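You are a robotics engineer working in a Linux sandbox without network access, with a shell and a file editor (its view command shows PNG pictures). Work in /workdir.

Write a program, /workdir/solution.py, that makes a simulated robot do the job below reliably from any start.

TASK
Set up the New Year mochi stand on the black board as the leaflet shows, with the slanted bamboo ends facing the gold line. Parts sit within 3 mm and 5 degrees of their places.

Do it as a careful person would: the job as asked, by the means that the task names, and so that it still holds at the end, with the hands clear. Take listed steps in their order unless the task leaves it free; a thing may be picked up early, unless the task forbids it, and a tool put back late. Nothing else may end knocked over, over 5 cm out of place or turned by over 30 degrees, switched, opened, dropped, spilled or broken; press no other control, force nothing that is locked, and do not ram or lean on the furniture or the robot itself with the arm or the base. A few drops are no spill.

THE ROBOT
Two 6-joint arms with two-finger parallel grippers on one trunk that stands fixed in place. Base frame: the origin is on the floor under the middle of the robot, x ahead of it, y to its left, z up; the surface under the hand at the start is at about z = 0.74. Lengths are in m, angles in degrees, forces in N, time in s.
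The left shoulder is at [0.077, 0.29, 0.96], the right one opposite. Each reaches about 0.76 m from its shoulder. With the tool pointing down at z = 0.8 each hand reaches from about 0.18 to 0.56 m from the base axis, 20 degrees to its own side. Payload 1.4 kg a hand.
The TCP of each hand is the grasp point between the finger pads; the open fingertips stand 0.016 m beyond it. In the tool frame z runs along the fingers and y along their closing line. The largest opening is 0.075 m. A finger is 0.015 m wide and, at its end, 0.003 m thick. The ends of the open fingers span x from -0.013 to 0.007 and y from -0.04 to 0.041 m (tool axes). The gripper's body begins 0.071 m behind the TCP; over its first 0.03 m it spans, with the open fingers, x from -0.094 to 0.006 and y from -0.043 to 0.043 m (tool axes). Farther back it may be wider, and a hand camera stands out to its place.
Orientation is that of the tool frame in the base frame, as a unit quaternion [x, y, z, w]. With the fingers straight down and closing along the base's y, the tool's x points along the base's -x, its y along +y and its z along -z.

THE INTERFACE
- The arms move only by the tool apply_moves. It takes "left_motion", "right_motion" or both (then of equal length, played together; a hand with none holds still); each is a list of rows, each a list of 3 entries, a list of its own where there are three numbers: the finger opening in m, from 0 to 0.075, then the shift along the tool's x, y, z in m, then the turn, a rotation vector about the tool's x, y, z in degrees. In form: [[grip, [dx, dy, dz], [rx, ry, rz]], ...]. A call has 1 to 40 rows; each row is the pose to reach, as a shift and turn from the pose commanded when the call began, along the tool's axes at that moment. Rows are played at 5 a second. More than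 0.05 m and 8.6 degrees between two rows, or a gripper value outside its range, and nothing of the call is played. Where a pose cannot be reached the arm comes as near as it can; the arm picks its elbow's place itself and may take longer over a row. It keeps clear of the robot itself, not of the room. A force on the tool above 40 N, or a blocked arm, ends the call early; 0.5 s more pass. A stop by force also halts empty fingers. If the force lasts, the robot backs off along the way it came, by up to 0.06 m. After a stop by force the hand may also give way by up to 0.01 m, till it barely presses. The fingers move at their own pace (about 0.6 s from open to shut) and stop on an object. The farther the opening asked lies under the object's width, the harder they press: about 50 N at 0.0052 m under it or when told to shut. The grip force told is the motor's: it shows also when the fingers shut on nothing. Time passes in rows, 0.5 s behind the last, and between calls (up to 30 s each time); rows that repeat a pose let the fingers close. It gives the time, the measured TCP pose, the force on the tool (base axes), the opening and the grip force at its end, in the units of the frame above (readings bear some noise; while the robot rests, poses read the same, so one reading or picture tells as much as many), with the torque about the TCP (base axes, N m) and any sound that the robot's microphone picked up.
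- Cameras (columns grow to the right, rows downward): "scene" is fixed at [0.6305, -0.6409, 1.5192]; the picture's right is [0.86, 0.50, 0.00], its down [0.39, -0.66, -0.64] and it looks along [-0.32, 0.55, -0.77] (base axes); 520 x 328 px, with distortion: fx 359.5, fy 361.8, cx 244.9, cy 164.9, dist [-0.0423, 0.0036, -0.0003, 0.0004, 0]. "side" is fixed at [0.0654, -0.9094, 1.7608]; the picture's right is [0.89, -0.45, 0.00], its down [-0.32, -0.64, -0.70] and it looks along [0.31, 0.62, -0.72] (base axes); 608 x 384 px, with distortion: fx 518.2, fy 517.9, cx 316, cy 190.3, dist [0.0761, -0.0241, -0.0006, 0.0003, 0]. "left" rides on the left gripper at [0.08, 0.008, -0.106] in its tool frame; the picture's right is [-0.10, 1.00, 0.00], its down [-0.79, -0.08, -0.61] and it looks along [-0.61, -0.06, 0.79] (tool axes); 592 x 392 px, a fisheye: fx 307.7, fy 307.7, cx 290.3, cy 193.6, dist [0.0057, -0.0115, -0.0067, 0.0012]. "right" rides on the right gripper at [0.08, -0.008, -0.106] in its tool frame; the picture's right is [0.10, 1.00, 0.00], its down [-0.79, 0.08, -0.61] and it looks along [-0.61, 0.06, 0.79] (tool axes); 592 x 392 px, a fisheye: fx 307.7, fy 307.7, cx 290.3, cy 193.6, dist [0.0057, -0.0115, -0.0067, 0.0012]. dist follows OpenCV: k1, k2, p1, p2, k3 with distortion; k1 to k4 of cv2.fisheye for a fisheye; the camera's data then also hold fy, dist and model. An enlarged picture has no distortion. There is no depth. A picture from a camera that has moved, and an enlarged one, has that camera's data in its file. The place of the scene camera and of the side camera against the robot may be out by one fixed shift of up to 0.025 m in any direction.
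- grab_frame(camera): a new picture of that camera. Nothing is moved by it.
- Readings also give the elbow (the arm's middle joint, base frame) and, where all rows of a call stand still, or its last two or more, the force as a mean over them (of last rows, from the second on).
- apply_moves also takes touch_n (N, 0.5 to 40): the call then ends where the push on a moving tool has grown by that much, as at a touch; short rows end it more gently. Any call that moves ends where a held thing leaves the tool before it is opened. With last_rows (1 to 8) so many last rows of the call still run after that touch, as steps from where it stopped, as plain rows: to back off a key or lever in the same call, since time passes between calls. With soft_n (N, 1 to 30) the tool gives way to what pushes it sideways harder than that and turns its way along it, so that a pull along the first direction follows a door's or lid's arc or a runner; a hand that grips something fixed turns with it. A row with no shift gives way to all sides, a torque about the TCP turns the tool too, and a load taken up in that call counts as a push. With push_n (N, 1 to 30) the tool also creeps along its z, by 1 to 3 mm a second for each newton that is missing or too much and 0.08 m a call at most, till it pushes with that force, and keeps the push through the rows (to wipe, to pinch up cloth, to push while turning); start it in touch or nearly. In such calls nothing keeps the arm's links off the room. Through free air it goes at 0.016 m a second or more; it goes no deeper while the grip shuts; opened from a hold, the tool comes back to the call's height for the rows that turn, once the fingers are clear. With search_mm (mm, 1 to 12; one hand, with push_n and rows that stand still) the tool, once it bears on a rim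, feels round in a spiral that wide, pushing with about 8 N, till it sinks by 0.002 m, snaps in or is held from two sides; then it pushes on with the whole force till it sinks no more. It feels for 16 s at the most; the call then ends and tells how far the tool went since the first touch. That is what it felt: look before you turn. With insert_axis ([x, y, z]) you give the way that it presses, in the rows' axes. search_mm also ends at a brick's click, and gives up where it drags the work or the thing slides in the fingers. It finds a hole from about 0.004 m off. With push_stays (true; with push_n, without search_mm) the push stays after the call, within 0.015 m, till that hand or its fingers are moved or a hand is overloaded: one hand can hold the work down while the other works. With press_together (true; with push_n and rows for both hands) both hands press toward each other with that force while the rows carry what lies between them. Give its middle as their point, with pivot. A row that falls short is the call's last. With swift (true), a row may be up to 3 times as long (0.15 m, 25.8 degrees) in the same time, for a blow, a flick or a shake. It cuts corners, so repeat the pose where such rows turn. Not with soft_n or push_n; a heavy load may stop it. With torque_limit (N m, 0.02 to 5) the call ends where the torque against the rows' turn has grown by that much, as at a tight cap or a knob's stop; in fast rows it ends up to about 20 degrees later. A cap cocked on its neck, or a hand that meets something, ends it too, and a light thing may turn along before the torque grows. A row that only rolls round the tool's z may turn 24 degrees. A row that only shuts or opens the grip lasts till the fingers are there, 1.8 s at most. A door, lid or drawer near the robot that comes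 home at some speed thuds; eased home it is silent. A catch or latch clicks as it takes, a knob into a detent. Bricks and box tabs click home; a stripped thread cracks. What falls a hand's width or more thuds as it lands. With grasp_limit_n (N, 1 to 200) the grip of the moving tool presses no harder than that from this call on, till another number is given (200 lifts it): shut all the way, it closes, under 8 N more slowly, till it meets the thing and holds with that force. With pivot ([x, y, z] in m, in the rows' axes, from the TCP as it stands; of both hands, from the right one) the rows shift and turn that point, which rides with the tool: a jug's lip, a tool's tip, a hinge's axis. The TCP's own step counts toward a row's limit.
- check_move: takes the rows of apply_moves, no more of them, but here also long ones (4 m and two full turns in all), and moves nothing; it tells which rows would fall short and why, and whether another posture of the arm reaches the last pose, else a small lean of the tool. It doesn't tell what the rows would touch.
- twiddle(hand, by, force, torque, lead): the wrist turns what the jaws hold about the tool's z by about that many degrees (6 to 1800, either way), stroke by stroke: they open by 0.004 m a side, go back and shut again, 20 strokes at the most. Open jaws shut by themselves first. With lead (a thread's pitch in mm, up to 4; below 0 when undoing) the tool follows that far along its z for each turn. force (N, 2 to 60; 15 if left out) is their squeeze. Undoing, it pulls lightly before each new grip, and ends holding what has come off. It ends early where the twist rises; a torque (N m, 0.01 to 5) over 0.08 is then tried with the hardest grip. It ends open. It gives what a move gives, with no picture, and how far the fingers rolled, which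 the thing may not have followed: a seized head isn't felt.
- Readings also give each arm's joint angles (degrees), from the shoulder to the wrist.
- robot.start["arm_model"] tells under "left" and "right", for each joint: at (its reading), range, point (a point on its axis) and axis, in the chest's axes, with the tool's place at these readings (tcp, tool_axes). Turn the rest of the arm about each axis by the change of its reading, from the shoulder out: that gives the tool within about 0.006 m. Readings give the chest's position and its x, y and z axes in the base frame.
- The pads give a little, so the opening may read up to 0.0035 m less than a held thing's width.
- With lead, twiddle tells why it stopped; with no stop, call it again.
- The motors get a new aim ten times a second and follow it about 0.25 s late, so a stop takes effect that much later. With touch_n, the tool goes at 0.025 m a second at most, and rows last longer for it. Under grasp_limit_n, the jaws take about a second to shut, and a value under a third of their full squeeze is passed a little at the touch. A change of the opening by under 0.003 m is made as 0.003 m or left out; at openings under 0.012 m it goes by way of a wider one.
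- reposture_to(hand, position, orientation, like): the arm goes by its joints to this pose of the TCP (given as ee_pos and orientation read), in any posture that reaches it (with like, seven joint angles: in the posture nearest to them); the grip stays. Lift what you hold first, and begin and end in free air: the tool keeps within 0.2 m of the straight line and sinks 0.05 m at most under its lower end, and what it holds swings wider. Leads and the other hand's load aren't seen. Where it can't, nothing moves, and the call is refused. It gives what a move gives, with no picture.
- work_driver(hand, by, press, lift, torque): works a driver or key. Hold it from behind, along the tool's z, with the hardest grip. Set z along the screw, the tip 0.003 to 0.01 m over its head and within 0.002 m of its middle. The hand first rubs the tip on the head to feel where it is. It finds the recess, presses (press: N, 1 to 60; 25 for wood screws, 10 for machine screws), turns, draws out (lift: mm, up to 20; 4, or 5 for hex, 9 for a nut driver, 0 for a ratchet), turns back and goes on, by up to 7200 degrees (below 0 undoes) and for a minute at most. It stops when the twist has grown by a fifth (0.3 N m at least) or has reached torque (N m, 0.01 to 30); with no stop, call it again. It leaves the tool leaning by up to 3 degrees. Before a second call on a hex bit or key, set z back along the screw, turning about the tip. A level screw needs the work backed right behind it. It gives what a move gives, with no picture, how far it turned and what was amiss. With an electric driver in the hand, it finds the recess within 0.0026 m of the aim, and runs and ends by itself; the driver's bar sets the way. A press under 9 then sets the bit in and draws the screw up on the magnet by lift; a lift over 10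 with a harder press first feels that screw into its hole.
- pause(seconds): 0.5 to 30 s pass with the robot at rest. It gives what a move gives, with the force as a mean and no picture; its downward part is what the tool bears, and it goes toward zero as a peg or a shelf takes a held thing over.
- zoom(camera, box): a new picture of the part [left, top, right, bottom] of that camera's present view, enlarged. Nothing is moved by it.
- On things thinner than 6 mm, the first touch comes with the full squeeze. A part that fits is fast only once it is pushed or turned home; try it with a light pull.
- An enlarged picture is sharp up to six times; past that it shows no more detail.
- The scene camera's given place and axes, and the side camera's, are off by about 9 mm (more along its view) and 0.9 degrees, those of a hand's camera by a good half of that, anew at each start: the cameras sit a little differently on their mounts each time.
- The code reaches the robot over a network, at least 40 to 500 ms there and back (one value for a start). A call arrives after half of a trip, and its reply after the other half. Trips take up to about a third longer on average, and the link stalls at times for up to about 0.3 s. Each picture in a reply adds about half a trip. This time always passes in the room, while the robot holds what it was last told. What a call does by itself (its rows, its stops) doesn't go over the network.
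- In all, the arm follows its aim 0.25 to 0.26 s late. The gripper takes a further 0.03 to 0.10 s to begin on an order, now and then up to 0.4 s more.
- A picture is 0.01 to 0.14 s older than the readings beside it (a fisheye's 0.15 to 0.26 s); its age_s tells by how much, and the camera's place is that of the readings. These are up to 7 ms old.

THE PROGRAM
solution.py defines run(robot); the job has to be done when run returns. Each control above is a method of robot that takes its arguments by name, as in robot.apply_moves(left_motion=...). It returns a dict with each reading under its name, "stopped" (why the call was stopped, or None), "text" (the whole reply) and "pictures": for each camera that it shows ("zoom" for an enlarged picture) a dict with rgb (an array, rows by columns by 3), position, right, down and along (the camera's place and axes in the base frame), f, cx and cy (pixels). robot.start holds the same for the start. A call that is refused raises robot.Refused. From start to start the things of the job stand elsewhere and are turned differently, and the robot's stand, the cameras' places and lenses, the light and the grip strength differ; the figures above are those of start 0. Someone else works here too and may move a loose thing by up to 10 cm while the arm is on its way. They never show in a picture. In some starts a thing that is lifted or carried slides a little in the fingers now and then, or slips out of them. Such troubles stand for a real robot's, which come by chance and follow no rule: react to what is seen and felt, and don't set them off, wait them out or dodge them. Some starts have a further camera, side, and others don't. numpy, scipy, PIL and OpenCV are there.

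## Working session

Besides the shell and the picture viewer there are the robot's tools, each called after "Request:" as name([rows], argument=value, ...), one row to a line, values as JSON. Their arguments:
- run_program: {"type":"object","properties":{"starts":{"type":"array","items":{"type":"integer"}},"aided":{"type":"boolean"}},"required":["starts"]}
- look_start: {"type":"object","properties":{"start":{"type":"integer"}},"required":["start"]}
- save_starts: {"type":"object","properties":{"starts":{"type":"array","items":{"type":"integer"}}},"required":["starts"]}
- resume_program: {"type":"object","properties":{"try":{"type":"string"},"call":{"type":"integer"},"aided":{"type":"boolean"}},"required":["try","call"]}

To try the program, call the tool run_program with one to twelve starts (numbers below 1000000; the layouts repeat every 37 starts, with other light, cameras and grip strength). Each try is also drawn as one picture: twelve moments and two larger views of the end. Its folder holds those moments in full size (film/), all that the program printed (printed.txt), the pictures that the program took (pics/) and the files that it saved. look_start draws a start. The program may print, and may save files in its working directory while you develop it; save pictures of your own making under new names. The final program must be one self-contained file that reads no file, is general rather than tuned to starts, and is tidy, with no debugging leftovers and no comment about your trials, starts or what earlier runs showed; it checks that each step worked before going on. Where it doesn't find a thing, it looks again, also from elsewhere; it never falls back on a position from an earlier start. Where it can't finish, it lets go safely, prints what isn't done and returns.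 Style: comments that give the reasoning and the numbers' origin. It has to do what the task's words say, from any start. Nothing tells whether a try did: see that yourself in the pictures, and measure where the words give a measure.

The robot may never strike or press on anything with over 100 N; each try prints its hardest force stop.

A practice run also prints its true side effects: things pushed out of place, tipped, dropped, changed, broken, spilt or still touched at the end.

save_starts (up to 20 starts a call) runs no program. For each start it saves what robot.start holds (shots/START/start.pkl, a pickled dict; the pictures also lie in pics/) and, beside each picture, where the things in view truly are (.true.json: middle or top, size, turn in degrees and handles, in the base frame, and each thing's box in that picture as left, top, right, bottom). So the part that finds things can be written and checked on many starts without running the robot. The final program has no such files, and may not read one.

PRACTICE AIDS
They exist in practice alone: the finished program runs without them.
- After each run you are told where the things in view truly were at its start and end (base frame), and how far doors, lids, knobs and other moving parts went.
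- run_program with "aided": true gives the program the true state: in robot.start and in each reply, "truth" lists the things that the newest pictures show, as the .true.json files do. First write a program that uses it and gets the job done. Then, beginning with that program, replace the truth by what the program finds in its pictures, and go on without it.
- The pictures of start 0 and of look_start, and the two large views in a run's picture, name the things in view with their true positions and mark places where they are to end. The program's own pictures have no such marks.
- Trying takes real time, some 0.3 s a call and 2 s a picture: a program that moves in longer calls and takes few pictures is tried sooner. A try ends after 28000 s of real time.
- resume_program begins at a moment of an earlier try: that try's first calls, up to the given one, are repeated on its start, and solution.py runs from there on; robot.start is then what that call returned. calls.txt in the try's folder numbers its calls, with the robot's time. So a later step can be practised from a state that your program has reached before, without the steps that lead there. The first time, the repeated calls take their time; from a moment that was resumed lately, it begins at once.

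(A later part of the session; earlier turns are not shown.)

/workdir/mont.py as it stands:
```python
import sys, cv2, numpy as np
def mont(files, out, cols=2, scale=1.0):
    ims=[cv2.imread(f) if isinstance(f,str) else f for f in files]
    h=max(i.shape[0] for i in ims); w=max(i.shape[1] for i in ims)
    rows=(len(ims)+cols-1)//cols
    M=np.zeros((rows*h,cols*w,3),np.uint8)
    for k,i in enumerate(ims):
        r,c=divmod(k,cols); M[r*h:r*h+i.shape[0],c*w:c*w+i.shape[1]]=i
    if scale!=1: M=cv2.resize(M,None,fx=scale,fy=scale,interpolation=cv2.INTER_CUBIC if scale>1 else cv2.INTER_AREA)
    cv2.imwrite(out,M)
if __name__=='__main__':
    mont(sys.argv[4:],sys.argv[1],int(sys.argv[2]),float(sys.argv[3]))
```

View /workdir/tmp/a.png

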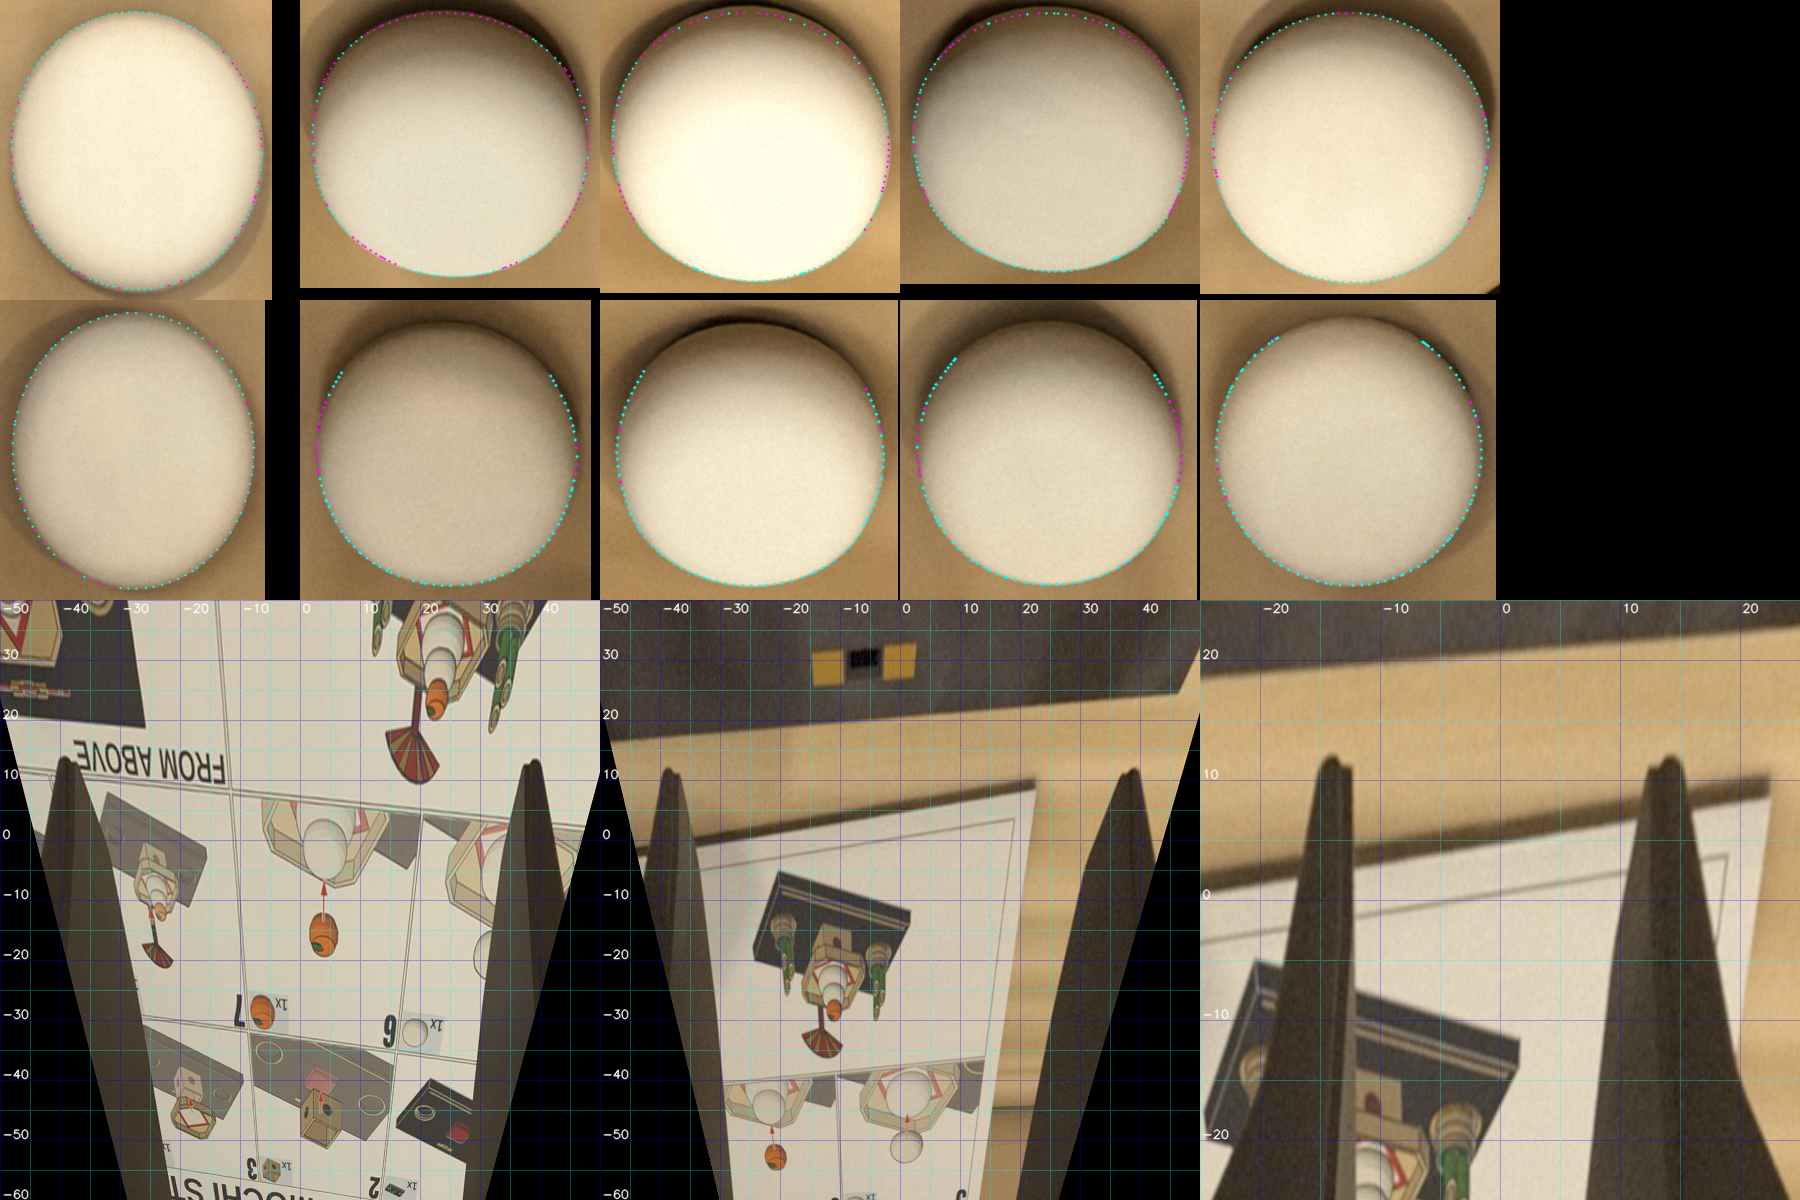

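```bash
cd /workdir; ls; ls src tmp runs; wc -l src/*; cat src/10_geometry.py src/20_kinematics.py
```

```text
build.py
dev.py
exp
mont.py
pics
plot.py
runs
shots
solution.py
src
start0
tmp
tune.py
runs:
001_start0
003_start15
004_start0
005_start0
006_start0
006_start2
006_start3
007_start0
007_start2
007_start9
008_start0
008_start2
008_start9

src:
10_geometry.py
20_kinematics.py
30_arm.py
40_vision.py
60_calibration.py

tmp:
X.pkl
a.png
b.png
bfit.py
cal.pkl
cal1.py
cal2.py
cal3.py
err2.pkl
fr.py
g.py
o1
o2
parts.py
r.py
shapes0.py
show.py
t1.py
t2.py
t3.py
t4.py
t5.py
t6.py
t7.py
t8.py
ws.py
  144 src/10_geometry.py
   75 src/20_kinematics.py
  166 src/30_arm.py
  206 src/40_vision.py
   45 src/60_calibration.py
  636 total
import collections
import itertools

import cv2
import numpy as np
from scipy.spatial import ConvexHull
from scipy.spatial.transform import Rotation

MM = 0.001
DEG = np.pi / 180
TABLE_Z = 0.74
UP = np.array([0.0, 0.0, 1.0])


class Trouble(Exception):
    """A step did not work; the text says what was seen or felt."""


# ---------------------------------------------------------------- poses and solids

def unit(v):
    return v / np.maximum(np.linalg.norm(v, axis=-1, keepdims=True), 1e-12)


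def wrap(angle, period=2 * np.pi):
    return (angle + period / 2) % period - period / 2


def rotm(v):
    return Rotation.from_rotvec(v).as_matrix()


def rotv(R):
    return Rotation.from_matrix(R).as_rotvec()


def turn(axis, angle):
    """Rotation about base axis 0, 1 or 2; the angle may be an array."""
    angle = np.asarray(angle, float)
    R = np.zeros(angle.shape + (3, 3))
    i, j = (axis + 1) % 3, (axis + 2) % 3
    R[..., axis, axis] = 1
    R[..., i, i] = R[..., j, j] = np.cos(angle)
    R[..., j, i] = np.sin(angle)
    R[..., i, j] = -R[..., j, i]
    return R


def pose(R=np.eye(3), p=(0, 0, 0)):
    p = np.asarray(p, float)
    T = np.zeros(np.broadcast_shapes(R.shape[:-2], p.shape[:-1]) + (4, 4))
    T[..., :3, :3], T[..., :3, 3], T[..., 3, 3] = R, p, 1
    return T


def standing(x, y, z, yaw=0.0):
    return pose(turn(2, yaw), (x, y, z))


def yaw_of(T):
    return np.arctan2(T[..., 1, 0] - T[..., 0, 1], T[..., 0, 0] + T[..., 1, 1])


def lean_of(T):
    return np.arccos(np.clip(T[..., 2, 2], -1, 1))


def inv(T):
    return np.linalg.inv(T)


def apply(T, P):
    return P @ np.swapaxes(T[..., :3, :3], -1, -2) + (T[:3, 3] if T.ndim == 2 else T[..., None, :3, 3])


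def shifted(T, d):
    return pose(T[..., :3, :3], T[..., :3, 3] + d)


def nudged(T, d):
    """T moved by d[:3] and turned about its own origin by d[3:], both in the outer frame's axes."""
    return pose(rotm(d[..., 3:]) @ T[..., :3, :3], T[..., :3, 3] + d[..., :3])


def offset(A, B):
    """The nudge that takes pose B to pose A."""
    R = A[..., :3, :3] @ np.swapaxes(B[..., :3, :3], -1, -2)
    v = rotv(R.reshape(-1, 3, 3)).reshape(R.shape[:-1])
    return np.concatenate([A[..., :3, 3] - B[..., :3, 3], v], -1)


class Solid:
    """A convex body, kept as its bounding planes, for lines of sight and for clearance."""

    def __init__(self, points):
        hull = ConvexHull(np.asarray(points, float))
        self.points, self.faces = hull.points, hull.simplices
        self.face_planes, self.neighbours = hull.equations, hull.neighbors
        self.planes = hull.equations[np.unique(hull.equations.round(5), axis=0, return_index=True)[1]]
        self.low, self.high = self.points.min(0), self.points.max(0)

    def distance(self, P):
        """A lower bound of the distance to the body, negative inside."""
        beyond = np.linalg.norm(np.maximum(np.maximum(self.low - P, P - self.high), 0), axis=-1)
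        planes = (P @ self.planes[:, :3].T + self.planes[:, 3]).max(-1)
        return np.where(beyond > 0, np.maximum(planes, beyond), planes)

    def hides(self, eye, P, grow):
        """Which sight lines from eye to P pass through the body, grown by that much."""
        a = self.planes[:, :3] @ eye + self.planes[:, 3] - grow
        b = (P - eye) @ self.planes[:, :3].T
        t = -a / np.where(np.abs(b) < 1e-12, 1e-12, b)
        return np.where(b <= -1e-12, t, 0).max(1, initial=0) < np.where(b > -1e-12, t, 1).min(1, initial=1)

    def outline(self, eye):
        """The edges between faces that turn toward the eye and faces that don't: ends and outward directions."""
        front = self.face_planes[:, :3] @ eye + self.face_planes[:, 3] > 0
        face, corner = np.nonzero(front[:, None] & ~front[self.neighbours])
        outward = unit(self.face_planes[face, :3] + self.face_planes[self.neighbours[face, corner], :3])
        return self.points[self.faces[face, (corner + 1) % 3]], self.points[self.faces[face, (corner + 2) % 3]], outward

    def surface(self, step):
        """Points spread over the surface, about one step apart."""
        found = []
        for a, b, c in self.points[self.faces]:
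            n = int(np.ceil(max(np.linalg.norm(a - b), np.linalg.norm(b - c), np.linalg.norm(a - c)) / step * 1.5))
            i, j = np.triu_indices(n + 1)
            found.append((np.outer(i, a) + np.outer(j - i, b) + np.outer(n - j, c)) / n)
        found = np.vstack(found)
        keep = np.unique(np.floor(found / step), axis=0, return_index=True)[1]
        return np.vstack([self.points[np.unique(self.faces)], found[keep]])


def cuboid(x, y, z):
    """A box from its three spans in mm."""
    return Solid(MM * np.array([(a, b, c) for a in x for b in y for c in z]))


def lathe(profile, centre=(0, 0), sides=12):
    """A round body about an upright axis, from (radius, height) pairs in mm."""
    angles = np.arange(sides) * 2 * np.pi / sides
    return Solid(MM * np.array([(centre[0] + r * np.cos(a), centre[1] + r * np.sin(a), z)
                                for r, z in profile for a in angles]))


# ---------------------------------------------------------------- the arm's kinematics and its errors

# Link lengths, worked out from robot.start["arm_model"].
SHOULDER_OUT, UPPER_ARM, FOREARM, WRIST_DROP = 0.020, 0.264, np.array([0.245, 0, 0.060]), 0.074
WRIST_TO_TCP = np.array([0.044, 0, 0.1663])
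JOINTS = [0, 1, 3, 4, 5, 6]  # the third of the seven readings is a dummy
FINGERS_DOWN = np.diag([-1.0, 1.0, -1.0])


class Kinematics:
    """Closed-form kinematics of one arm; every method takes stacks of joint vectors or poses."""

    def __init__(self, start, side):
        model = start["arm_model"][side]
        self.sign = 1 if side == "right" else -1
        self.base = np.array([*model["point"][0][:2], model["point"][1][2] + start["chest position"][2]])
        self.low, self.high = np.array(model["range"])[JOINTS].T * DEG

    def links(self, q):
        """The tool's pose, a point on each joint's axis, and the axes."""
        q1, q2, q3, q4, q5, q6 = np.moveaxis(q, -1, 0)
        plane = turn(2, self.sign * q1)
        pitched = plane @ turn(1, q2 + q3 + q4 - np.pi)
        shoulder = self.base + SHOULDER_OUT * plane[..., 0]
        elbow = shoulder + UPPER_ARM * (plane @ turn(1, q2))[..., 2]
        wrist = elbow + plane @ turn(1, q2 + q3 - np.pi / 2) @ FOREARM
        hand = wrist - WRIST_DROP * pitched[..., 2]
        R = pitched @ turn(0, self.sign * (np.pi / 2 - q5)) @ turn(2, -self.sign * q6) @ FINGERS_DOWN
        points = np.stack([shoulder * 0 + self.base, shoulder, elbow, wrist, hand, hand], -2)
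        axes = np.stack([self.sign * plane[..., 2], plane[..., 1], plane[..., 1], plane[..., 1],
                         -self.sign * pitched[..., 0], self.sign * R[..., 2]], -2)
        return pose(R, hand + R @ WRIST_TO_TCP), points, axes

    def forward(self, q):
        return self.links(q)[0]

    def jacobian(self, q, point):
        _, points, axes = self.links(q)
        return np.vstack([np.cross(axes, point - points).T, axes.T])

    def inverse(self, T):
        """Joint angles, elbow up; beyond reach the arm comes out straight, outside its range."""
        R = T[..., :3, :3]
        hand = T[..., :3, 3] - R @ WRIST_TO_TCP - self.base
        swing = np.arctan2(hand[..., 1], hand[..., 0])
        L = turn(2, -swing) @ R @ FINGERS_DOWN
        pitch = np.arctan2(L[..., 0, 2], L[..., 2, 2])
        side = -np.arcsin(np.clip(L[..., 1, 2], -1, 1))
        roll = np.arctan2(L[..., 1, 0], L[..., 1, 1])
        out = np.hypot(hand[..., 0], hand[..., 1]) - SHOULDER_OUT + WRIST_DROP * np.sin(pitch)
        high = hand[..., 2] + WRIST_DROP * np.cos(pitch)
        fore = np.linalg.norm(FOREARM)
        bend = np.arccos(np.clip((out ** 2 + high ** 2 - UPPER_ARM ** 2 - fore ** 2) / (2 * UPPER_ARM * fore), -1, 1))
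        q2 = np.arctan2(out, high) - np.arctan2(fore * np.sin(bend), UPPER_ARM + fore * np.cos(bend))
        q3 = bend + np.arctan2(FOREARM[2], FOREARM[0])
        q3 = np.where(bend > 0, q3, -1.0)
        return np.stack([self.sign * swing, q2, q3, pitch + np.pi - q2 - q3,
                         np.pi / 2 - self.sign * side, -self.sign * roll], -1)

    def room(self, q):
        """Least angle left to a joint's end, or to the straight elbow (14 degrees), where the arm is singular."""
        return np.minimum(np.minimum(q - self.low, self.high - q).min(-1), q[..., 2] - 20 * DEG)

    def weight_torque(self, q):
        """Torque of gravity at each joint, from rough link masses in kg; only its trend matters."""
        T, points, axes = self.links(q)
        middles = [(points[..., i, :] + points[..., i + 1, :]) / 2 for i in (1, 2, 3)]
        masses = zip((1.5, 1.0, 0.45, 0.4, 0.8), middles + [points[..., 5, :], T[..., :3, :] @ [-0.038, 0, -0.1, 1]])
        torque = np.zeros(np.shape(q))
        for n, (mass, centre) in enumerate(masses, 2):
            arms = centre[..., None, :] - points[..., :n, :]
            torque[..., :n] += (np.cross(arms, -9.81 * mass * UP) * axes[..., :n, :]).sum(-1)
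        return torque
```

```bash
cd /workdir; cat src/30_arm.py src/60_calibration.py
```

```text
# The arm's errors, with what is known of them beforehand (mean, spread). They were identified by
# watching the board from many postures. The offsets and the camera's seat change at every start.
OFFSET, GIVE, BACKLASH, SEAT, STAND = (slice(n, n + 6) for n in range(0, 30, 6))
ERROR_MEAN = np.r_[np.zeros(6),
                   np.array([0, -0.04, -0.015, -0.19, -0.3, -0.12]) * DEG,   # per N m on the joint
                   np.array([-0.19, -0.05, 0, 0, -0.07, -0.06]) * DEG,
                   np.zeros(6),
                   np.array([0, 0, 0, 0, -1.0 * DEG, 0])]
ERROR_SPREAD = np.r_[np.array([0.5, 0.6, 0.6, 2.5, 2.5, 2.5]) * DEG,
                     np.array([0.02, 0.02, 0.02, 0.1, 0.1, 0.1]) * DEG,
                     np.full(6, 0.07 * DEG),
                     [5 * MM] * 3, [0.5 * DEG] * 3,
                     [2 * MM] * 3, [0.3 * DEG] * 3]
STIFFNESS = np.array([80.0, 80, 80, 10, 10, 10])  # N m per radian of lag, from the force readings
OPEN = 0.075


def camera_seat(sign):
    """The hand camera in the tool frame, as the task gives it; columns: right, down, along."""
    axes = np.array([[0.0978 * sign, -0.7867, -0.6096], [0.9952, 0.0775 * sign, 0.0596 * sign], [0, -0.6125, 0.7905]])
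    return pose(Rotation.from_matrix(axes).as_matrix(), (0.08, -0.008 * sign, -0.106))


class Arm:
    """Moves one arm in true joint angles, making up for its friction and for the errors of its readings."""

    def __init__(self, robot, side):
        self.robot, self.side = robot, side
        self.kin = Kinematics(robot.start, side)
        self.errors = ERROR_MEAN.copy()
        self.grip = OPEN
        self.read(robot.start)
        self.aim, self.way = self.q.copy(), np.zeros(6)

    def read(self, reply):
        side = self.side
        self.reported = pose(Rotation.from_quat(reply[side + "_orientation"]).as_matrix(), reply[side + "_ee_pos"])
        self.width, self.squeeze = reply[side + "_gripper_width"], reply[side + "_grasp_force"]
        # Joint readings are rounded to 0.1 degrees; the tool's place, read to 0.1 mm, refines them.
        q = np.array(reply[side + "_joint angles"])[JOINTS] * DEG
        weight = 1 / np.array([1e-4] * 3 + [6e-4] * 3)
        J = np.vstack([self.kin.jacobian(q, self.reported[:3, 3]) * weight[:, None], np.eye(6) / 5e-4])
        miss = np.r_[offset(self.reported, self.kin.forward(q)) * weight, np.zeros(6)]
        self.q = q + np.linalg.lstsq(J, miss, rcond=None)[0]

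    # The error model. Errors may be a stack, for the calibration's derivatives.

    def slack(self, q, lag, errors):
        """True minus read joint angles: the gears give, and take up their play, with the torque they carry."""
        torque = STIFFNESS * lag - self.kin.weight_torque(q)
        return (errors[..., OFFSET] + errors[..., GIVE] * torque
                + errors[..., BACKLASH] * np.tanh(torque / (0.002 * STIFFNESS)))

    def stand(self, errors):
        return nudged(pose(p=self.kin.base), errors[..., STAND]) @ pose(p=-self.kin.base)

    def seat(self, errors=None):
        return nudged(camera_seat(self.kin.sign), (self.errors if errors is None else errors)[..., SEAT])

    def joints(self):
        return self.q + self.slack(self.q, self.aim - self.q, self.errors)

    def tool(self, joints=None):
        return self.stand(self.errors) @ self.kin.forward(self.joints() if joints is None else joints)

    def joints_for(self, T):
        return self.kin.inverse(inv(self.stand(self.errors)) @ T)

    def room(self, joints):
        return self.kin.room(joints - self.errors[OFFSET])

    def lag(self, q, way):
        """How far a joint that turns this way comes to rest behind its aim; measured, about 0.25 degrees scatter."""
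        load = np.abs(self.kin.weight_torque(q))
        band = np.array([0.36, 0.2, 0.9, 0.8, 0.62, 0.72]) + np.array([0, 0.125, 0, 0, 1.5, 0]) * load
        return (np.array([0, -0.1, -0.2, 0, 0, 0]) + way * band) * DEG

    def aim_for(self, joints, way):
        lag = self.lag(joints, way)
        return joints - self.slack(joints, lag, self.errors) + lag

    # Motion

    def reposture(self, T):
        """A move to an absolute pose, after which the aim is known again."""
        self.aim = self.aim_for(self.joints_for(T), 0)
        T = self.kin.forward(self.aim)
        self.read(self.robot.reposture_to(hand=self.side, position=T[:3, 3].tolist(),
                                          orientation=Rotation.from_matrix(T[:3, :3]).as_quat().tolist(),
                                          like=np.insert(self.aim / DEG, 2, 0).tolist()))
        self.way = np.zeros(6)

    def play(self, aims, **options):
        """Sends joint aims as rows, split to keep within a row's limits. Returns why it was stopped, if it was."""
        rows = [self.aim]
        for aim in aims:
            step = offset(self.kin.forward(aim), self.kin.forward(rows[-1]))
            parts = int(max(np.linalg.norm(step[:3]) / 0.046, np.linalg.norm(step[3:]) / (8 * DEG))) + 1
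            rows += list(np.linspace(rows[-1], aim, parts + 1)[1:])
        for first in range(1, len(rows), 40):
            steps = inv(self.kin.forward(self.aim)) @ self.kin.forward(np.array(rows[first:first + 40]))
            motion = [[float(self.grip), T[:3, 3].tolist(), (rotv(T[:3, :3]) / DEG).tolist()] for T in steps]
            reply = self.robot.apply_moves(**{self.side + "_motion": motion}, **options)
            self.read(reply)
            self.aim = rows[first:first + 40][-1]
            if reply["stopped"]:
                self.aim, self.way = self.q.copy(), np.zeros(6)
                return reply["stopped"]
        return None

    def follow(self, path, rest=0):
        """Runs through true joint angles, each aim led by the lag; a joint with nothing to do is left alone."""
        if self.room(np.asarray(path)).min() < -3 * DEG:
            raise Trouble("the way leads out of the arm's reach")
        at, aim, aims = self.joints(), self.aim, []
        start, way = at, self.way
        surplus = aim - self.aim_for(at, way)  # the friction here beyond the model; it fades within a few degrees
        for goal in path:
            turns = np.abs(goal - at) > 0.04 * DEG
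            surplus = np.where(turns & (np.sign(goal - at) != way), 0, surplus)
            way, at = np.where(turns, np.sign(goal - at), way), np.where(turns, goal, at)
            aim = np.where(turns, self.aim_for(goal, way) + surplus * np.exp(-np.abs(at - start) / (3 * DEG)), aim)
            aims.append(np.clip(aim, self.kin.low + 0.1 * DEG, self.kin.high - 0.1 * DEG))
        self.way = way
        return self.play(aims + aims[-1:] * rest)

    def line(self, T, speed=0.1, rest=2):
        return self.follow(self.joints_for(between(self.tool(), T, speed)), rest)

    def nudge(self, goal, point, tolerance):
        """One small correction of the tool, judged at a point of it. Every joint that moves adds its scatter,
        twice as much if it has to reverse, so the set of joints that promises the least error is taken."""
        at, tool = self.joints(), self.tool()
        miss = offset(goal @ pose(p=point), tool @ pose(p=point)) / tolerance
        J = self.kin.jacobian(at, apply(self.kin.forward(at), point)) / tolerance[:, None]
        best, least = None, np.inf
        for chosen in itertools.product((0, 1), repeat=6):
            if any(chosen):
                step = np.linalg.lstsq(J * chosen, miss, rcond=None)[0]
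                scatter = chosen * np.where(np.sign(step) == self.way, 0.12, 0.24) * DEG * (1, 1.5, 1.5, 1, 1, 1)
                cost = np.sum((miss - J @ step) ** 2) + np.sum((J * scatter) ** 2)
                if cost < least:
                    best, least = step, cost
        return self.follow([at + best], rest=3)

    def settle(self, goal, point, tolerance, tries=6):
        """Corrects until the point is within the tolerances (three shifts, three turns) of its goal."""
        for _ in range(tries):
            if np.all(np.abs(offset(goal @ pose(p=point), self.tool() @ pose(p=point))) < tolerance):
                break
            self.nudge(goal, point, tolerance)

    def set_grip(self, opening, rows=2, **options):
        self.grip = opening
        return self.play([self.aim] * rows, **options)


def between(A, B, speed):
    """Poses on the straight way from A to B, five a second, easing in and out."""
    step = offset(B, A)
    rows = int(max(np.linalg.norm(step[:3]) / speed, np.linalg.norm(step[3:]) / (25 * DEG)) * 5) + 2
    share = np.linspace(0, 1, rows + 1)[1:]
    share = (share + share ** 2 * (3 - 2 * share)) / 2
    return nudged(A, share[:, None] * step)


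# ---------------------------------------------------------------- calibration

FINGERTIPS = np.array([0, 0, 0.012])


class Calibration:
    """Finds both arms' errors and the board's place together, from pictures of the board and of the fingers."""

    def __init__(self, arms):
        self.arms = arms
        self.records = {arm: [] for arm in arms}
        self.tips = {}

    def add(self, arm, view, found):
        # Edges are good to about 0.5 pixels; the error model itself to 0.25 mm and 0.05 degrees.
        noise = np.linalg.inv(found.information / 0.5 ** 2 + np.eye(6)) + np.diag([0.25 * MM] * 3 + [0.05 * DEG] * 3) ** 2
        self.records[arm].append((arm.q, arm.aim - arm.q, view.camera, found.pose,
                                  np.linalg.cholesky(np.linalg.inv(noise)).T))

    def misfit(self, arm, errors, board):
        """Weighted differences between what the arm saw and what it should have; errors and board are stacks."""
        parts = [(errors - ERROR_MEAN) / ERROR_SPREAD]
        seat = arm.seat(errors)
        if arm in self.tips:
            parts.append((apply(seat, self.tips[arm][None])[:, 0] - FINGERTIPS) / (0.3 * MM))
        if self.records[arm]:
            q, lag, assumed, seen, weights = map(np.array, zip(*self.records[arm]))
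            cameras = arm.stand(errors)[:, None] @ arm.kin.forward(q + arm.slack(q, lag, errors[:, None])) @ seat[:, None]
            miss = np.einsum("nij,knj->kni", weights, offset(assumed @ inv(cameras) @ board[:, None], seen))
            parts.append(miss.reshape(len(errors), -1))
        return np.hstack(parts)

    def solve(self, board):
        """Updates the arms' errors and returns the board's pose."""
        x = np.r_[self.arms[0].errors, self.arms[1].errors, board[:2, 3], yaw_of(board)]
        scale = np.r_[ERROR_SPREAD, ERROR_SPREAD, 0.01, 0.01, 0.05]
        for _ in range(4):
            X = x + np.vstack([np.zeros(len(x)), np.diag(scale) * 1e-3])
            boards = pose(turn(2, X[:, -1]), np.c_[X[:, -3:-1], np.full(len(X), board[2, 3])])
            R = np.hstack([self.misfit(arm, errors, boards) for arm, errors in zip(self.arms, np.split(X[:, :-3], 2, 1))])
            x = x - scale * np.linalg.lstsq((R[1:] - R[0]).T * 1e3, R[0], rcond=None)[0]
        self.arms[0].errors, self.arms[1].errors = np.split(x[:-3], 2)
        return standing(x[-3], x[-2], board[2, 3], x[-1])
```

```bash
cd /workdir; cat src/40_vision.py; cat dev.py tune.py build.py exp/log.py
```

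```text
# ---------------------------------------------------------------- pictures, and fitting a shape's edges to them

# How the logarithm of (red, green, blue) changes from outside an edge to inside it. Ratios of
# colours don't change with the light, the exposure or the camera's colour cast.
LIGHT, DARK, RED, GREEN, WARM, COOL, PALE, ANY = range(8)
CONTRAST = np.array([[0.4, 0.4, 0.2], [-0.4, -0.4, -0.2], [1.2, -1.2, 0], [-1.5, 1.5, 0],
                     [1, 0, -1], [-1, 0, 1], [-0.4, 0, 1.1], [0, 0, 0]])
GAMMA = 1.7  # with this, blurred edges lie where they should


class View:
    """A picture with its lens, the camera's pose, and the things that may stand in the way."""

    def __init__(self, picture, camera, screens=()):
        self.rgb = np.asarray(picture["rgb"])
        self.camera, self.eye, self.screens = camera, camera[:3, 3], list(screens)
        self.f = np.array([picture["f"], picture.get("fy", picture["f"])])
        self.centre = np.array([picture["cx"], picture["cy"]])
        self.dist = np.r_[picture.get("dist", []), np.zeros(5)][:5]
        self.fisheye = picture.get("model") == "fisheye"
        self.blurred = {0: (self.rgb.astype(np.float32) / 255) ** GAMMA}

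    def distortion(self, r):
        k = self.dist
        return np.polyval([k[3], k[2], k[1], k[0], 1] if self.fisheye else [k[4], k[1], k[0], 1], np.minimum(r * r, 2))

    def project(self, P):
        C = (P - self.eye) @ self.camera[:3, :3]
        side = np.hypot(C[..., 0], C[..., 1]) + 1e-12
        r = np.arctan2(side, C[..., 2]) if self.fisheye else side / np.maximum(C[..., 2], 1e-4)
        return C[..., :2] * (r * self.distortion(r) / side)[..., None] * self.f + self.centre

    def rays(self, uv):
        xy = (uv - self.centre) / self.f
        r = seen = np.linalg.norm(xy, axis=-1, keepdims=True)
        for _ in range(6):
            r = seen / self.distortion(r)
        angle = r if self.fisheye else np.arctan(r)
        return np.concatenate([unit(xy) * np.sin(angle), np.cos(angle)], -1) @ self.camera[:3, :3].T

    def on_level(self, uv, z):
        rays = self.rays(uv)
        return self.eye + rays * (z - self.eye[2]) / np.minimum(rays[..., 2:], -1e-3)

    def shows(self, P, ignore=None):
        """Which points lie in the picture (a fisheye's is a disc of 57 degrees) with nothing known before them."""
        uv, size = self.project(P), self.rgb.shape[1::-1]
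        shown = np.all((uv > 3) & (uv < np.array(size) - 4), -1)
        shown &= unit(P - self.eye) @ self.camera[:3, 2] > np.cos(57 * DEG)
        for owner, T, solids, grow in self.screens:
            if owner is not ignore and shown.any():
                back = inv(T)
                for solid in solids:
                    shown[shown] = ~solid.hides(apply(back, self.eye), apply(back, P[shown]), grow)
        return shown

    def colours(self, uv, blur=0):
        """Linear colours at an array (rows, columns, 2) of pixels, from the picture blurred by 0, 1, 2, 4... pixels."""
        level = 0 if blur < 0.7 else 2 ** int(round(np.log2(max(blur, 1))))
        if level not in self.blurred:
            self.blurred[level] = cv2.GaussianBlur(self.blurred[0], None, level)
        return cv2.remap(self.blurred[level], uv.astype(np.float32), None, cv2.INTER_LINEAR,
                         borderMode=cv2.BORDER_REPLICATE)


def logs(colours):
    return np.log(colours + 0.012) / GAMMA  # the floor keeps the grain of black areas down


def edge_points(a, b, outward, kind, step):
    """Points one step apart along the lines from a to b; each row: place, direction, outward direction, kind."""
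    lengths = np.linalg.norm(b - a, axis=1)
    ends = np.cumsum(lengths)
    along = np.arange(step / 2, lengths.sum(), step)
    i = np.searchsorted(ends, along)
    direction = unit(b - a)[i]
    return np.c_[b[i] - direction * (ends[i] - along)[:, None], direction, outward[i], np.full(len(i), kind)]


def figure(corners, kind, step=2, hollow=False):
    """The border of a flat convex figure, given in mm; the kind tells how its inside (or, if hollow, its outside) looks."""
    a = np.asarray(corners, float) * MM
    b = np.roll(a, -1, 0)
    away, along = a - a.mean(0), unit(b - a)
    outward = unit(away - along * (away * along).sum(1)[:, None])
    return edge_points(a, b, -outward if hollow else outward, kind, step * MM)


def rectangle(x, y, z):
    return [(x[0], y[0], z), (x[1], y[0], z), (x[1], y[1], z), (x[0], y[1], z)]


def ellipse(centre, u, v, sides=48):
    angles = np.arange(sides)[:, None] * 2 * np.pi / sides
    return centre + np.cos(angles) * u + np.sin(angles) * v


class Shape:
    """What a thing looks like: painted or sharp edges, bodies whose outlines show, and the solids it is made of."""

    def __init__(self, solids, marks=(), outlines=(), step=2):
        self.solids, self.outlines, self.step = solids, outlines, step * MM
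        self.marks = np.vstack([np.zeros((0, 10)), *marks])
        self.corners = np.vstack([solid.points for solid in solids])

    def edges(self, view, T):
        """The edge points that the view should show, if the shape stands at T; in the outer frame."""
        eye = apply(inv(T), view.eye)
        E = np.vstack([self.marks[:0]] + [edge_points(*body.outline(eye), kind, self.step) for body, kind in self.outlines])
        E = E[(E[:, 2] > self.corners[:, 2].min() + 0.1 * MM) | (E[:, 8] > -0.2)]  # a foot is lost in its shadow
        E[(E[:, 9] == PALE) & (E[:, 8] < -0.15), 9] = ANY  # a white underside takes the colour of what is below it
        E = np.vstack([self.marks, E])
        for solid in self.solids:
            E = E[~solid.hides(eye, E[:, :3], -0.15 * MM)]
        E = np.c_[apply(T, E[:, :3]), E[:, 3:6] @ T[:3, :3].T, E[:, 6:9] @ T[:3, :3].T, E[:, 9]]
        return E[view.shows(E[:, :3], self)]


class Sighting:
    """The picture's profiles across a shape's expected edges, and how the edges would shift with its pose."""
    TAPS = np.arange(-16, 17)

    def __init__(self, view, shape, T, reach):
        E = shape.edges(view, T)
        P, self.kind = E[:, :3], E[:, 9].astype(int)
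        self.uv = view.project(P)
        shift = np.stack([view.project(P + d) - self.uv for d in np.eye(3) * 1e-5], -1) * 1e5
        along = unit(np.einsum("nij,nj->ni", shift, E[:, 3:6]))
        across = along[:, ::-1] * [-1, 1]
        self.across = across * np.sign(np.einsum("ni,nij,nj->n", across, shift, E[:, 6:9]) + 1e-9)[:, None]
        gain = np.einsum("ni,nij->nj", self.across, shift)
        self.J = np.c_[gain, np.cross(P - T[:3, 3], gain)]
        self.count = len(E)
        if self.count < 12:
            return
        self.step = max(0.5, 2.5 * np.sqrt(np.mean(np.sum((self.J * reach) ** 2, 1))) / 14)
        taps = self.uv[:, None] + self.TAPS[:, None] * self.step * self.across[:, None]
        self.profile = sum(view.colours(taps + k * self.step * 2 * along[:, None], 0.7 * self.step) for k in (-1, 0, 1)) / 3
        change = self.slope(logs(self.profile))
        wanted = np.einsum("ntc,nc->nt", change, CONTRAST[self.kind])
        other = np.linalg.norm(change, axis=2) * np.where(self.kind == ANY, 0.6, 0.12)[:, None]
        self.strength = np.maximum(wanted, other)  # an edge of another kind counts too, but far less

    @staticmethod
    def slope(values):
        return values[:, :-4] + values[:, 1:-3] / 2 - values[:, 3:-1] / 2 - values[:, 4:]

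    def vote(self, nudges):
        """How well each nudge of the pose lays the edges on changes of the right kind."""
        merit = self.strength / (self.strength + 0.25)
        taps = np.clip(np.rint(self.J @ nudges.T / self.step).astype(int) + 14, 0, 28)
        return np.take_along_axis(merit, taps, 1).mean(0)

    def nearest(self):
        """For each point: the offset of the best edge near it, in pixels, and how clear that edge is (0 to 1)."""
        s, rows = self.strength, np.arange(self.count)
        peak = np.zeros(s.shape, bool)
        peak[:, 2:-2] = (s[:, 2:-2] >= s[:, 1:-3]) & (s[:, 2:-2] > s[:, 3:-1])
        rank = peak * np.sqrt(s) * np.exp(-(self.TAPS[2:-2] / 8.0) ** 2)
        j = np.clip(rank.argmax(1), 2, 26)
        clear = np.clip(s[rows, j] * peak[rows, j] / 0.15 - 0.2, 0, 1)
        # The logarithm draws an edge toward its dark side, so its exact place comes from the linear colours.
        change = self.slope(self.profile)
        linear = np.einsum("ntc,nc->nt", change, change[rows, j])
        for _ in range(2):
            j = np.clip(j + np.argmax([linear[rows, j + k] for k in (-1, 0, 1)], 0) - 1, 1, 27)
        a, b, c = (linear[rows, j + k] for k in (-1, 0, 1))
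        return (j - 14 + np.clip((a - c) / np.minimum(2 * (a - 2 * b + c), -1e-12), -1, 1)) * self.step, clear


Fit = collections.namedtuple("Fit", "pose information quality count")
TRIALS = np.random.default_rng(0).normal(size=(1500, 6)) * np.linspace(0, 1.3, 1500)[:, None] ** 0.3


def fit(views, shape, T, spread, reach=None):
    """The shape's pose, from a guess that is off by about the spread (three shifts, three turns).
    Votes over random nudges find the right edges; robust least squares then lays the shape on them.
    The quality is the share of the expected edge points that have a clear edge within a pixel."""
    guess, prior = T, np.diag(1 / np.square(spread))
    reach = np.array(spread if reach is None else reach, float)
    fine_rounds = 0
    while fine_rounds < 3:
        sightings = [s for s in (Sighting(view, shape, T, reach) for view in views) if s.count >= 12]
        if not sightings:
            return Fit(T, np.zeros((6, 6)), 0.0, 0)
        step = max(s.step for s in sightings)
        if step > 0.5:
            nudges = TRIALS * reach
            strayed = (offset(T, guess) + nudges) / spread
            votes = sum(s.vote(nudges) for s in sightings) / len(sightings) - 0.002 * np.sum(strayed ** 2, 1)
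            T = nudged(T, nudges[np.argsort(votes)[-5:]].mean(0))
        if step < 1.2:
            J = np.vstack([s.J for s in sightings])
            found, clear = np.hstack([s.nearest() for s in sightings]) if step <= 0.5 else (None, None)
            if found is not None:
                fine_rounds += 1
                d = np.zeros(6)
                for scale in (3, 2, 1.4, 1, 1)[2 * (fine_rounds > 1):]:
                    weight = clear / (1 + ((found - J @ d) / scale) ** 2) ** 2
                    information = J.T @ (J * weight[:, None])
                    d = np.linalg.solve(information + prior, J.T @ (weight * found) - prior @ offset(T, guess))
                T = nudged(T, d)
        reach *= 0.5
    return Fit(T, information, float(np.mean(clear * (np.abs(found - J @ d) < 1))), len(J))
import pickle,glob,sys,time,json,os
import numpy as np
np.set_printoptions(precision=3,suppress=True,linewidth=200)
from mont import mont
for _f in sorted(glob.glob('/workdir/src/*.py')): exec(compile(open(_f).read(),_f,'exec'))
class Stub:
    def __init__(s,start): s.start=start
def load_start(n): return pickle.load(open(f'/workdir/shots/{n}/start.pkl','rb'))
def draw(view,items,scale=2,rad=1.0):
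    im=cv2.resize(np.ascontiguousarray(view.rgb[...,::-1]),None,fx=scale,fy=scale,interpolation=cv2.INTER_CUBIC)
    for shape,T in items:
        s=Sighting(view,shape,T,np.zeros(6))
        if s.count<12: continue
        f,c=s.nearest()
        for uv,ok in zip(s.uv,(c>.3)&(np.abs(f)<1)):
            cv2.circle(im,tuple(np.round(((uv+.5)*scale-.5)*16).astype(int)),int(16*rad),(255,255,0) if ok else (255,0,255),-1,cv2.LINE_AA,4)
    return im
def crop(im,view,shape,T,scale=2,pad=25):
    uv=view.project(apply(T,shape.corners))*scale; a=np.maximum(uv.min(0)-pad,0).astype(int); b=(uv.max(0)+pad).astype(int)
    return im[a[1]:b[1],a[0]:b[0]]
def fitsize(im,n):
    k=n/max(im.shape[:2]); return cv2.resize(im,None,fx=k,fy=k,interpolation=cv2.INTER_AREA if k<1 else cv2.INTER_CUBIC)
from dev import *
from scipy.spatial import cKDTree
def tune(make,par,free,obs,spread,rounds=4,shared=False,reach=None,quiet=False):
    """obs: list of [view,T,T0]; pose priors `spread` about T0"""
    par=dict(par); spread=np.array(spread)
    for it in range(rounds):
        sh=make(par); var=[make({**par,k:par[k]+0.1}) for k in free]
        A=np.eye(len(free))*0.3; b=np.zeros(len(free)); qs=[]; rm=[]
        for o in obs:
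            v,T,T0=o; f=fit([v],sh,T if it else T0,spread,spread*.15 if it else reach); o[1]=T=f.pose; qs.append(f.quality)
            if f.quality<0.25: continue
            s=Sighting(v,sh,T,np.array([.0003]*3+[0]*3)*(it<rounds-2)); r,c=s.nearest(); w=c/(1+(r/(2*s.step*(3 if it<rounds-2 else 1)))**2)**2; cols=[]
            rm.append(np.sqrt((w*r*r).sum()/w.sum()))
            for m in var:
                s2=Sighting(v,m,T,np.zeros(6)); key=lambda s:np.c_[s.uv,s.across*40,s.kind*100]
                d,j=cKDTree(key(s2)).query(key(s)); nn=unit(s.across+s2.across[j]); g=((s2.uv[j]-s.uv)*nn).sum(1)/0.1
                g[(np.abs(g)>3*np.linalg.norm(s.J[:,:3],axis=1)*MM)]=0; cols.append(g)
            J=np.c_[s.J,np.array(cols).T]; H=J.T@(J*w[:,None]); g=J.T@(w*r); P=np.diag(1/spread**2)*4; H[:6,:6]+=P; g[:6]-=P@offset(T,T0)
            K=H[6:,:6]@np.linalg.inv(H[:6,:6]); A+=H[6:,6:]-K@H[:6,6:]; b+=g[6:]-K@g[:6]
        dx=np.clip(np.linalg.solve(A,b),-1.5,1.5)
        for k,x in zip(free,dx): par[k]+=x
        if not quiet or it==rounds-1: print({k:round(float(par[k]),2) for k in free},'q',np.round(np.mean(qs),2) if len(qs)>16 else np.round(qs,2),'rms',np.mean(rm).round(3))
    return par
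def sheet(obs,sh,out='tmp/a.png',cols=5,n=380,rad=1.0):
    mont([fitsize(crop(draw(v,[(sh,T)],2,rad),v,sh,T),n) for v,T,_ in obs],out,cols)
import sys,glob
def build(files,out='solution.py'):
    open(out,'w').write(''.join(open(f).read() for f in files))
if __name__=='__main__':
    build(sys.argv[1:] or sorted(glob.glob('src/*.py')))

import pickle
class Logged:
    def __init__(s,robot): s.r=robot; s.start=robot.start; s.Refused=robot.Refused; s.f=open('log.txt','w'); s.n=0
    def __getattr__(s,name):
        def call(**kw):
            s.n+=1
            r=getattr(s.r,name)(**kw); s.last=r
            s.f.write(f'--- {s.n} {name} '+' '.join(f'{k}={len(v)} rows, last {np.round(np.r_[v[-1][0],v[-1][1],v[-1][2]],4).tolist()}' if k.endswith('motion') else f'{k}={v}' for k,v in kw.items())+'\n'+r['text']+'\n'); s.f.flush()
            return r
        return call
```

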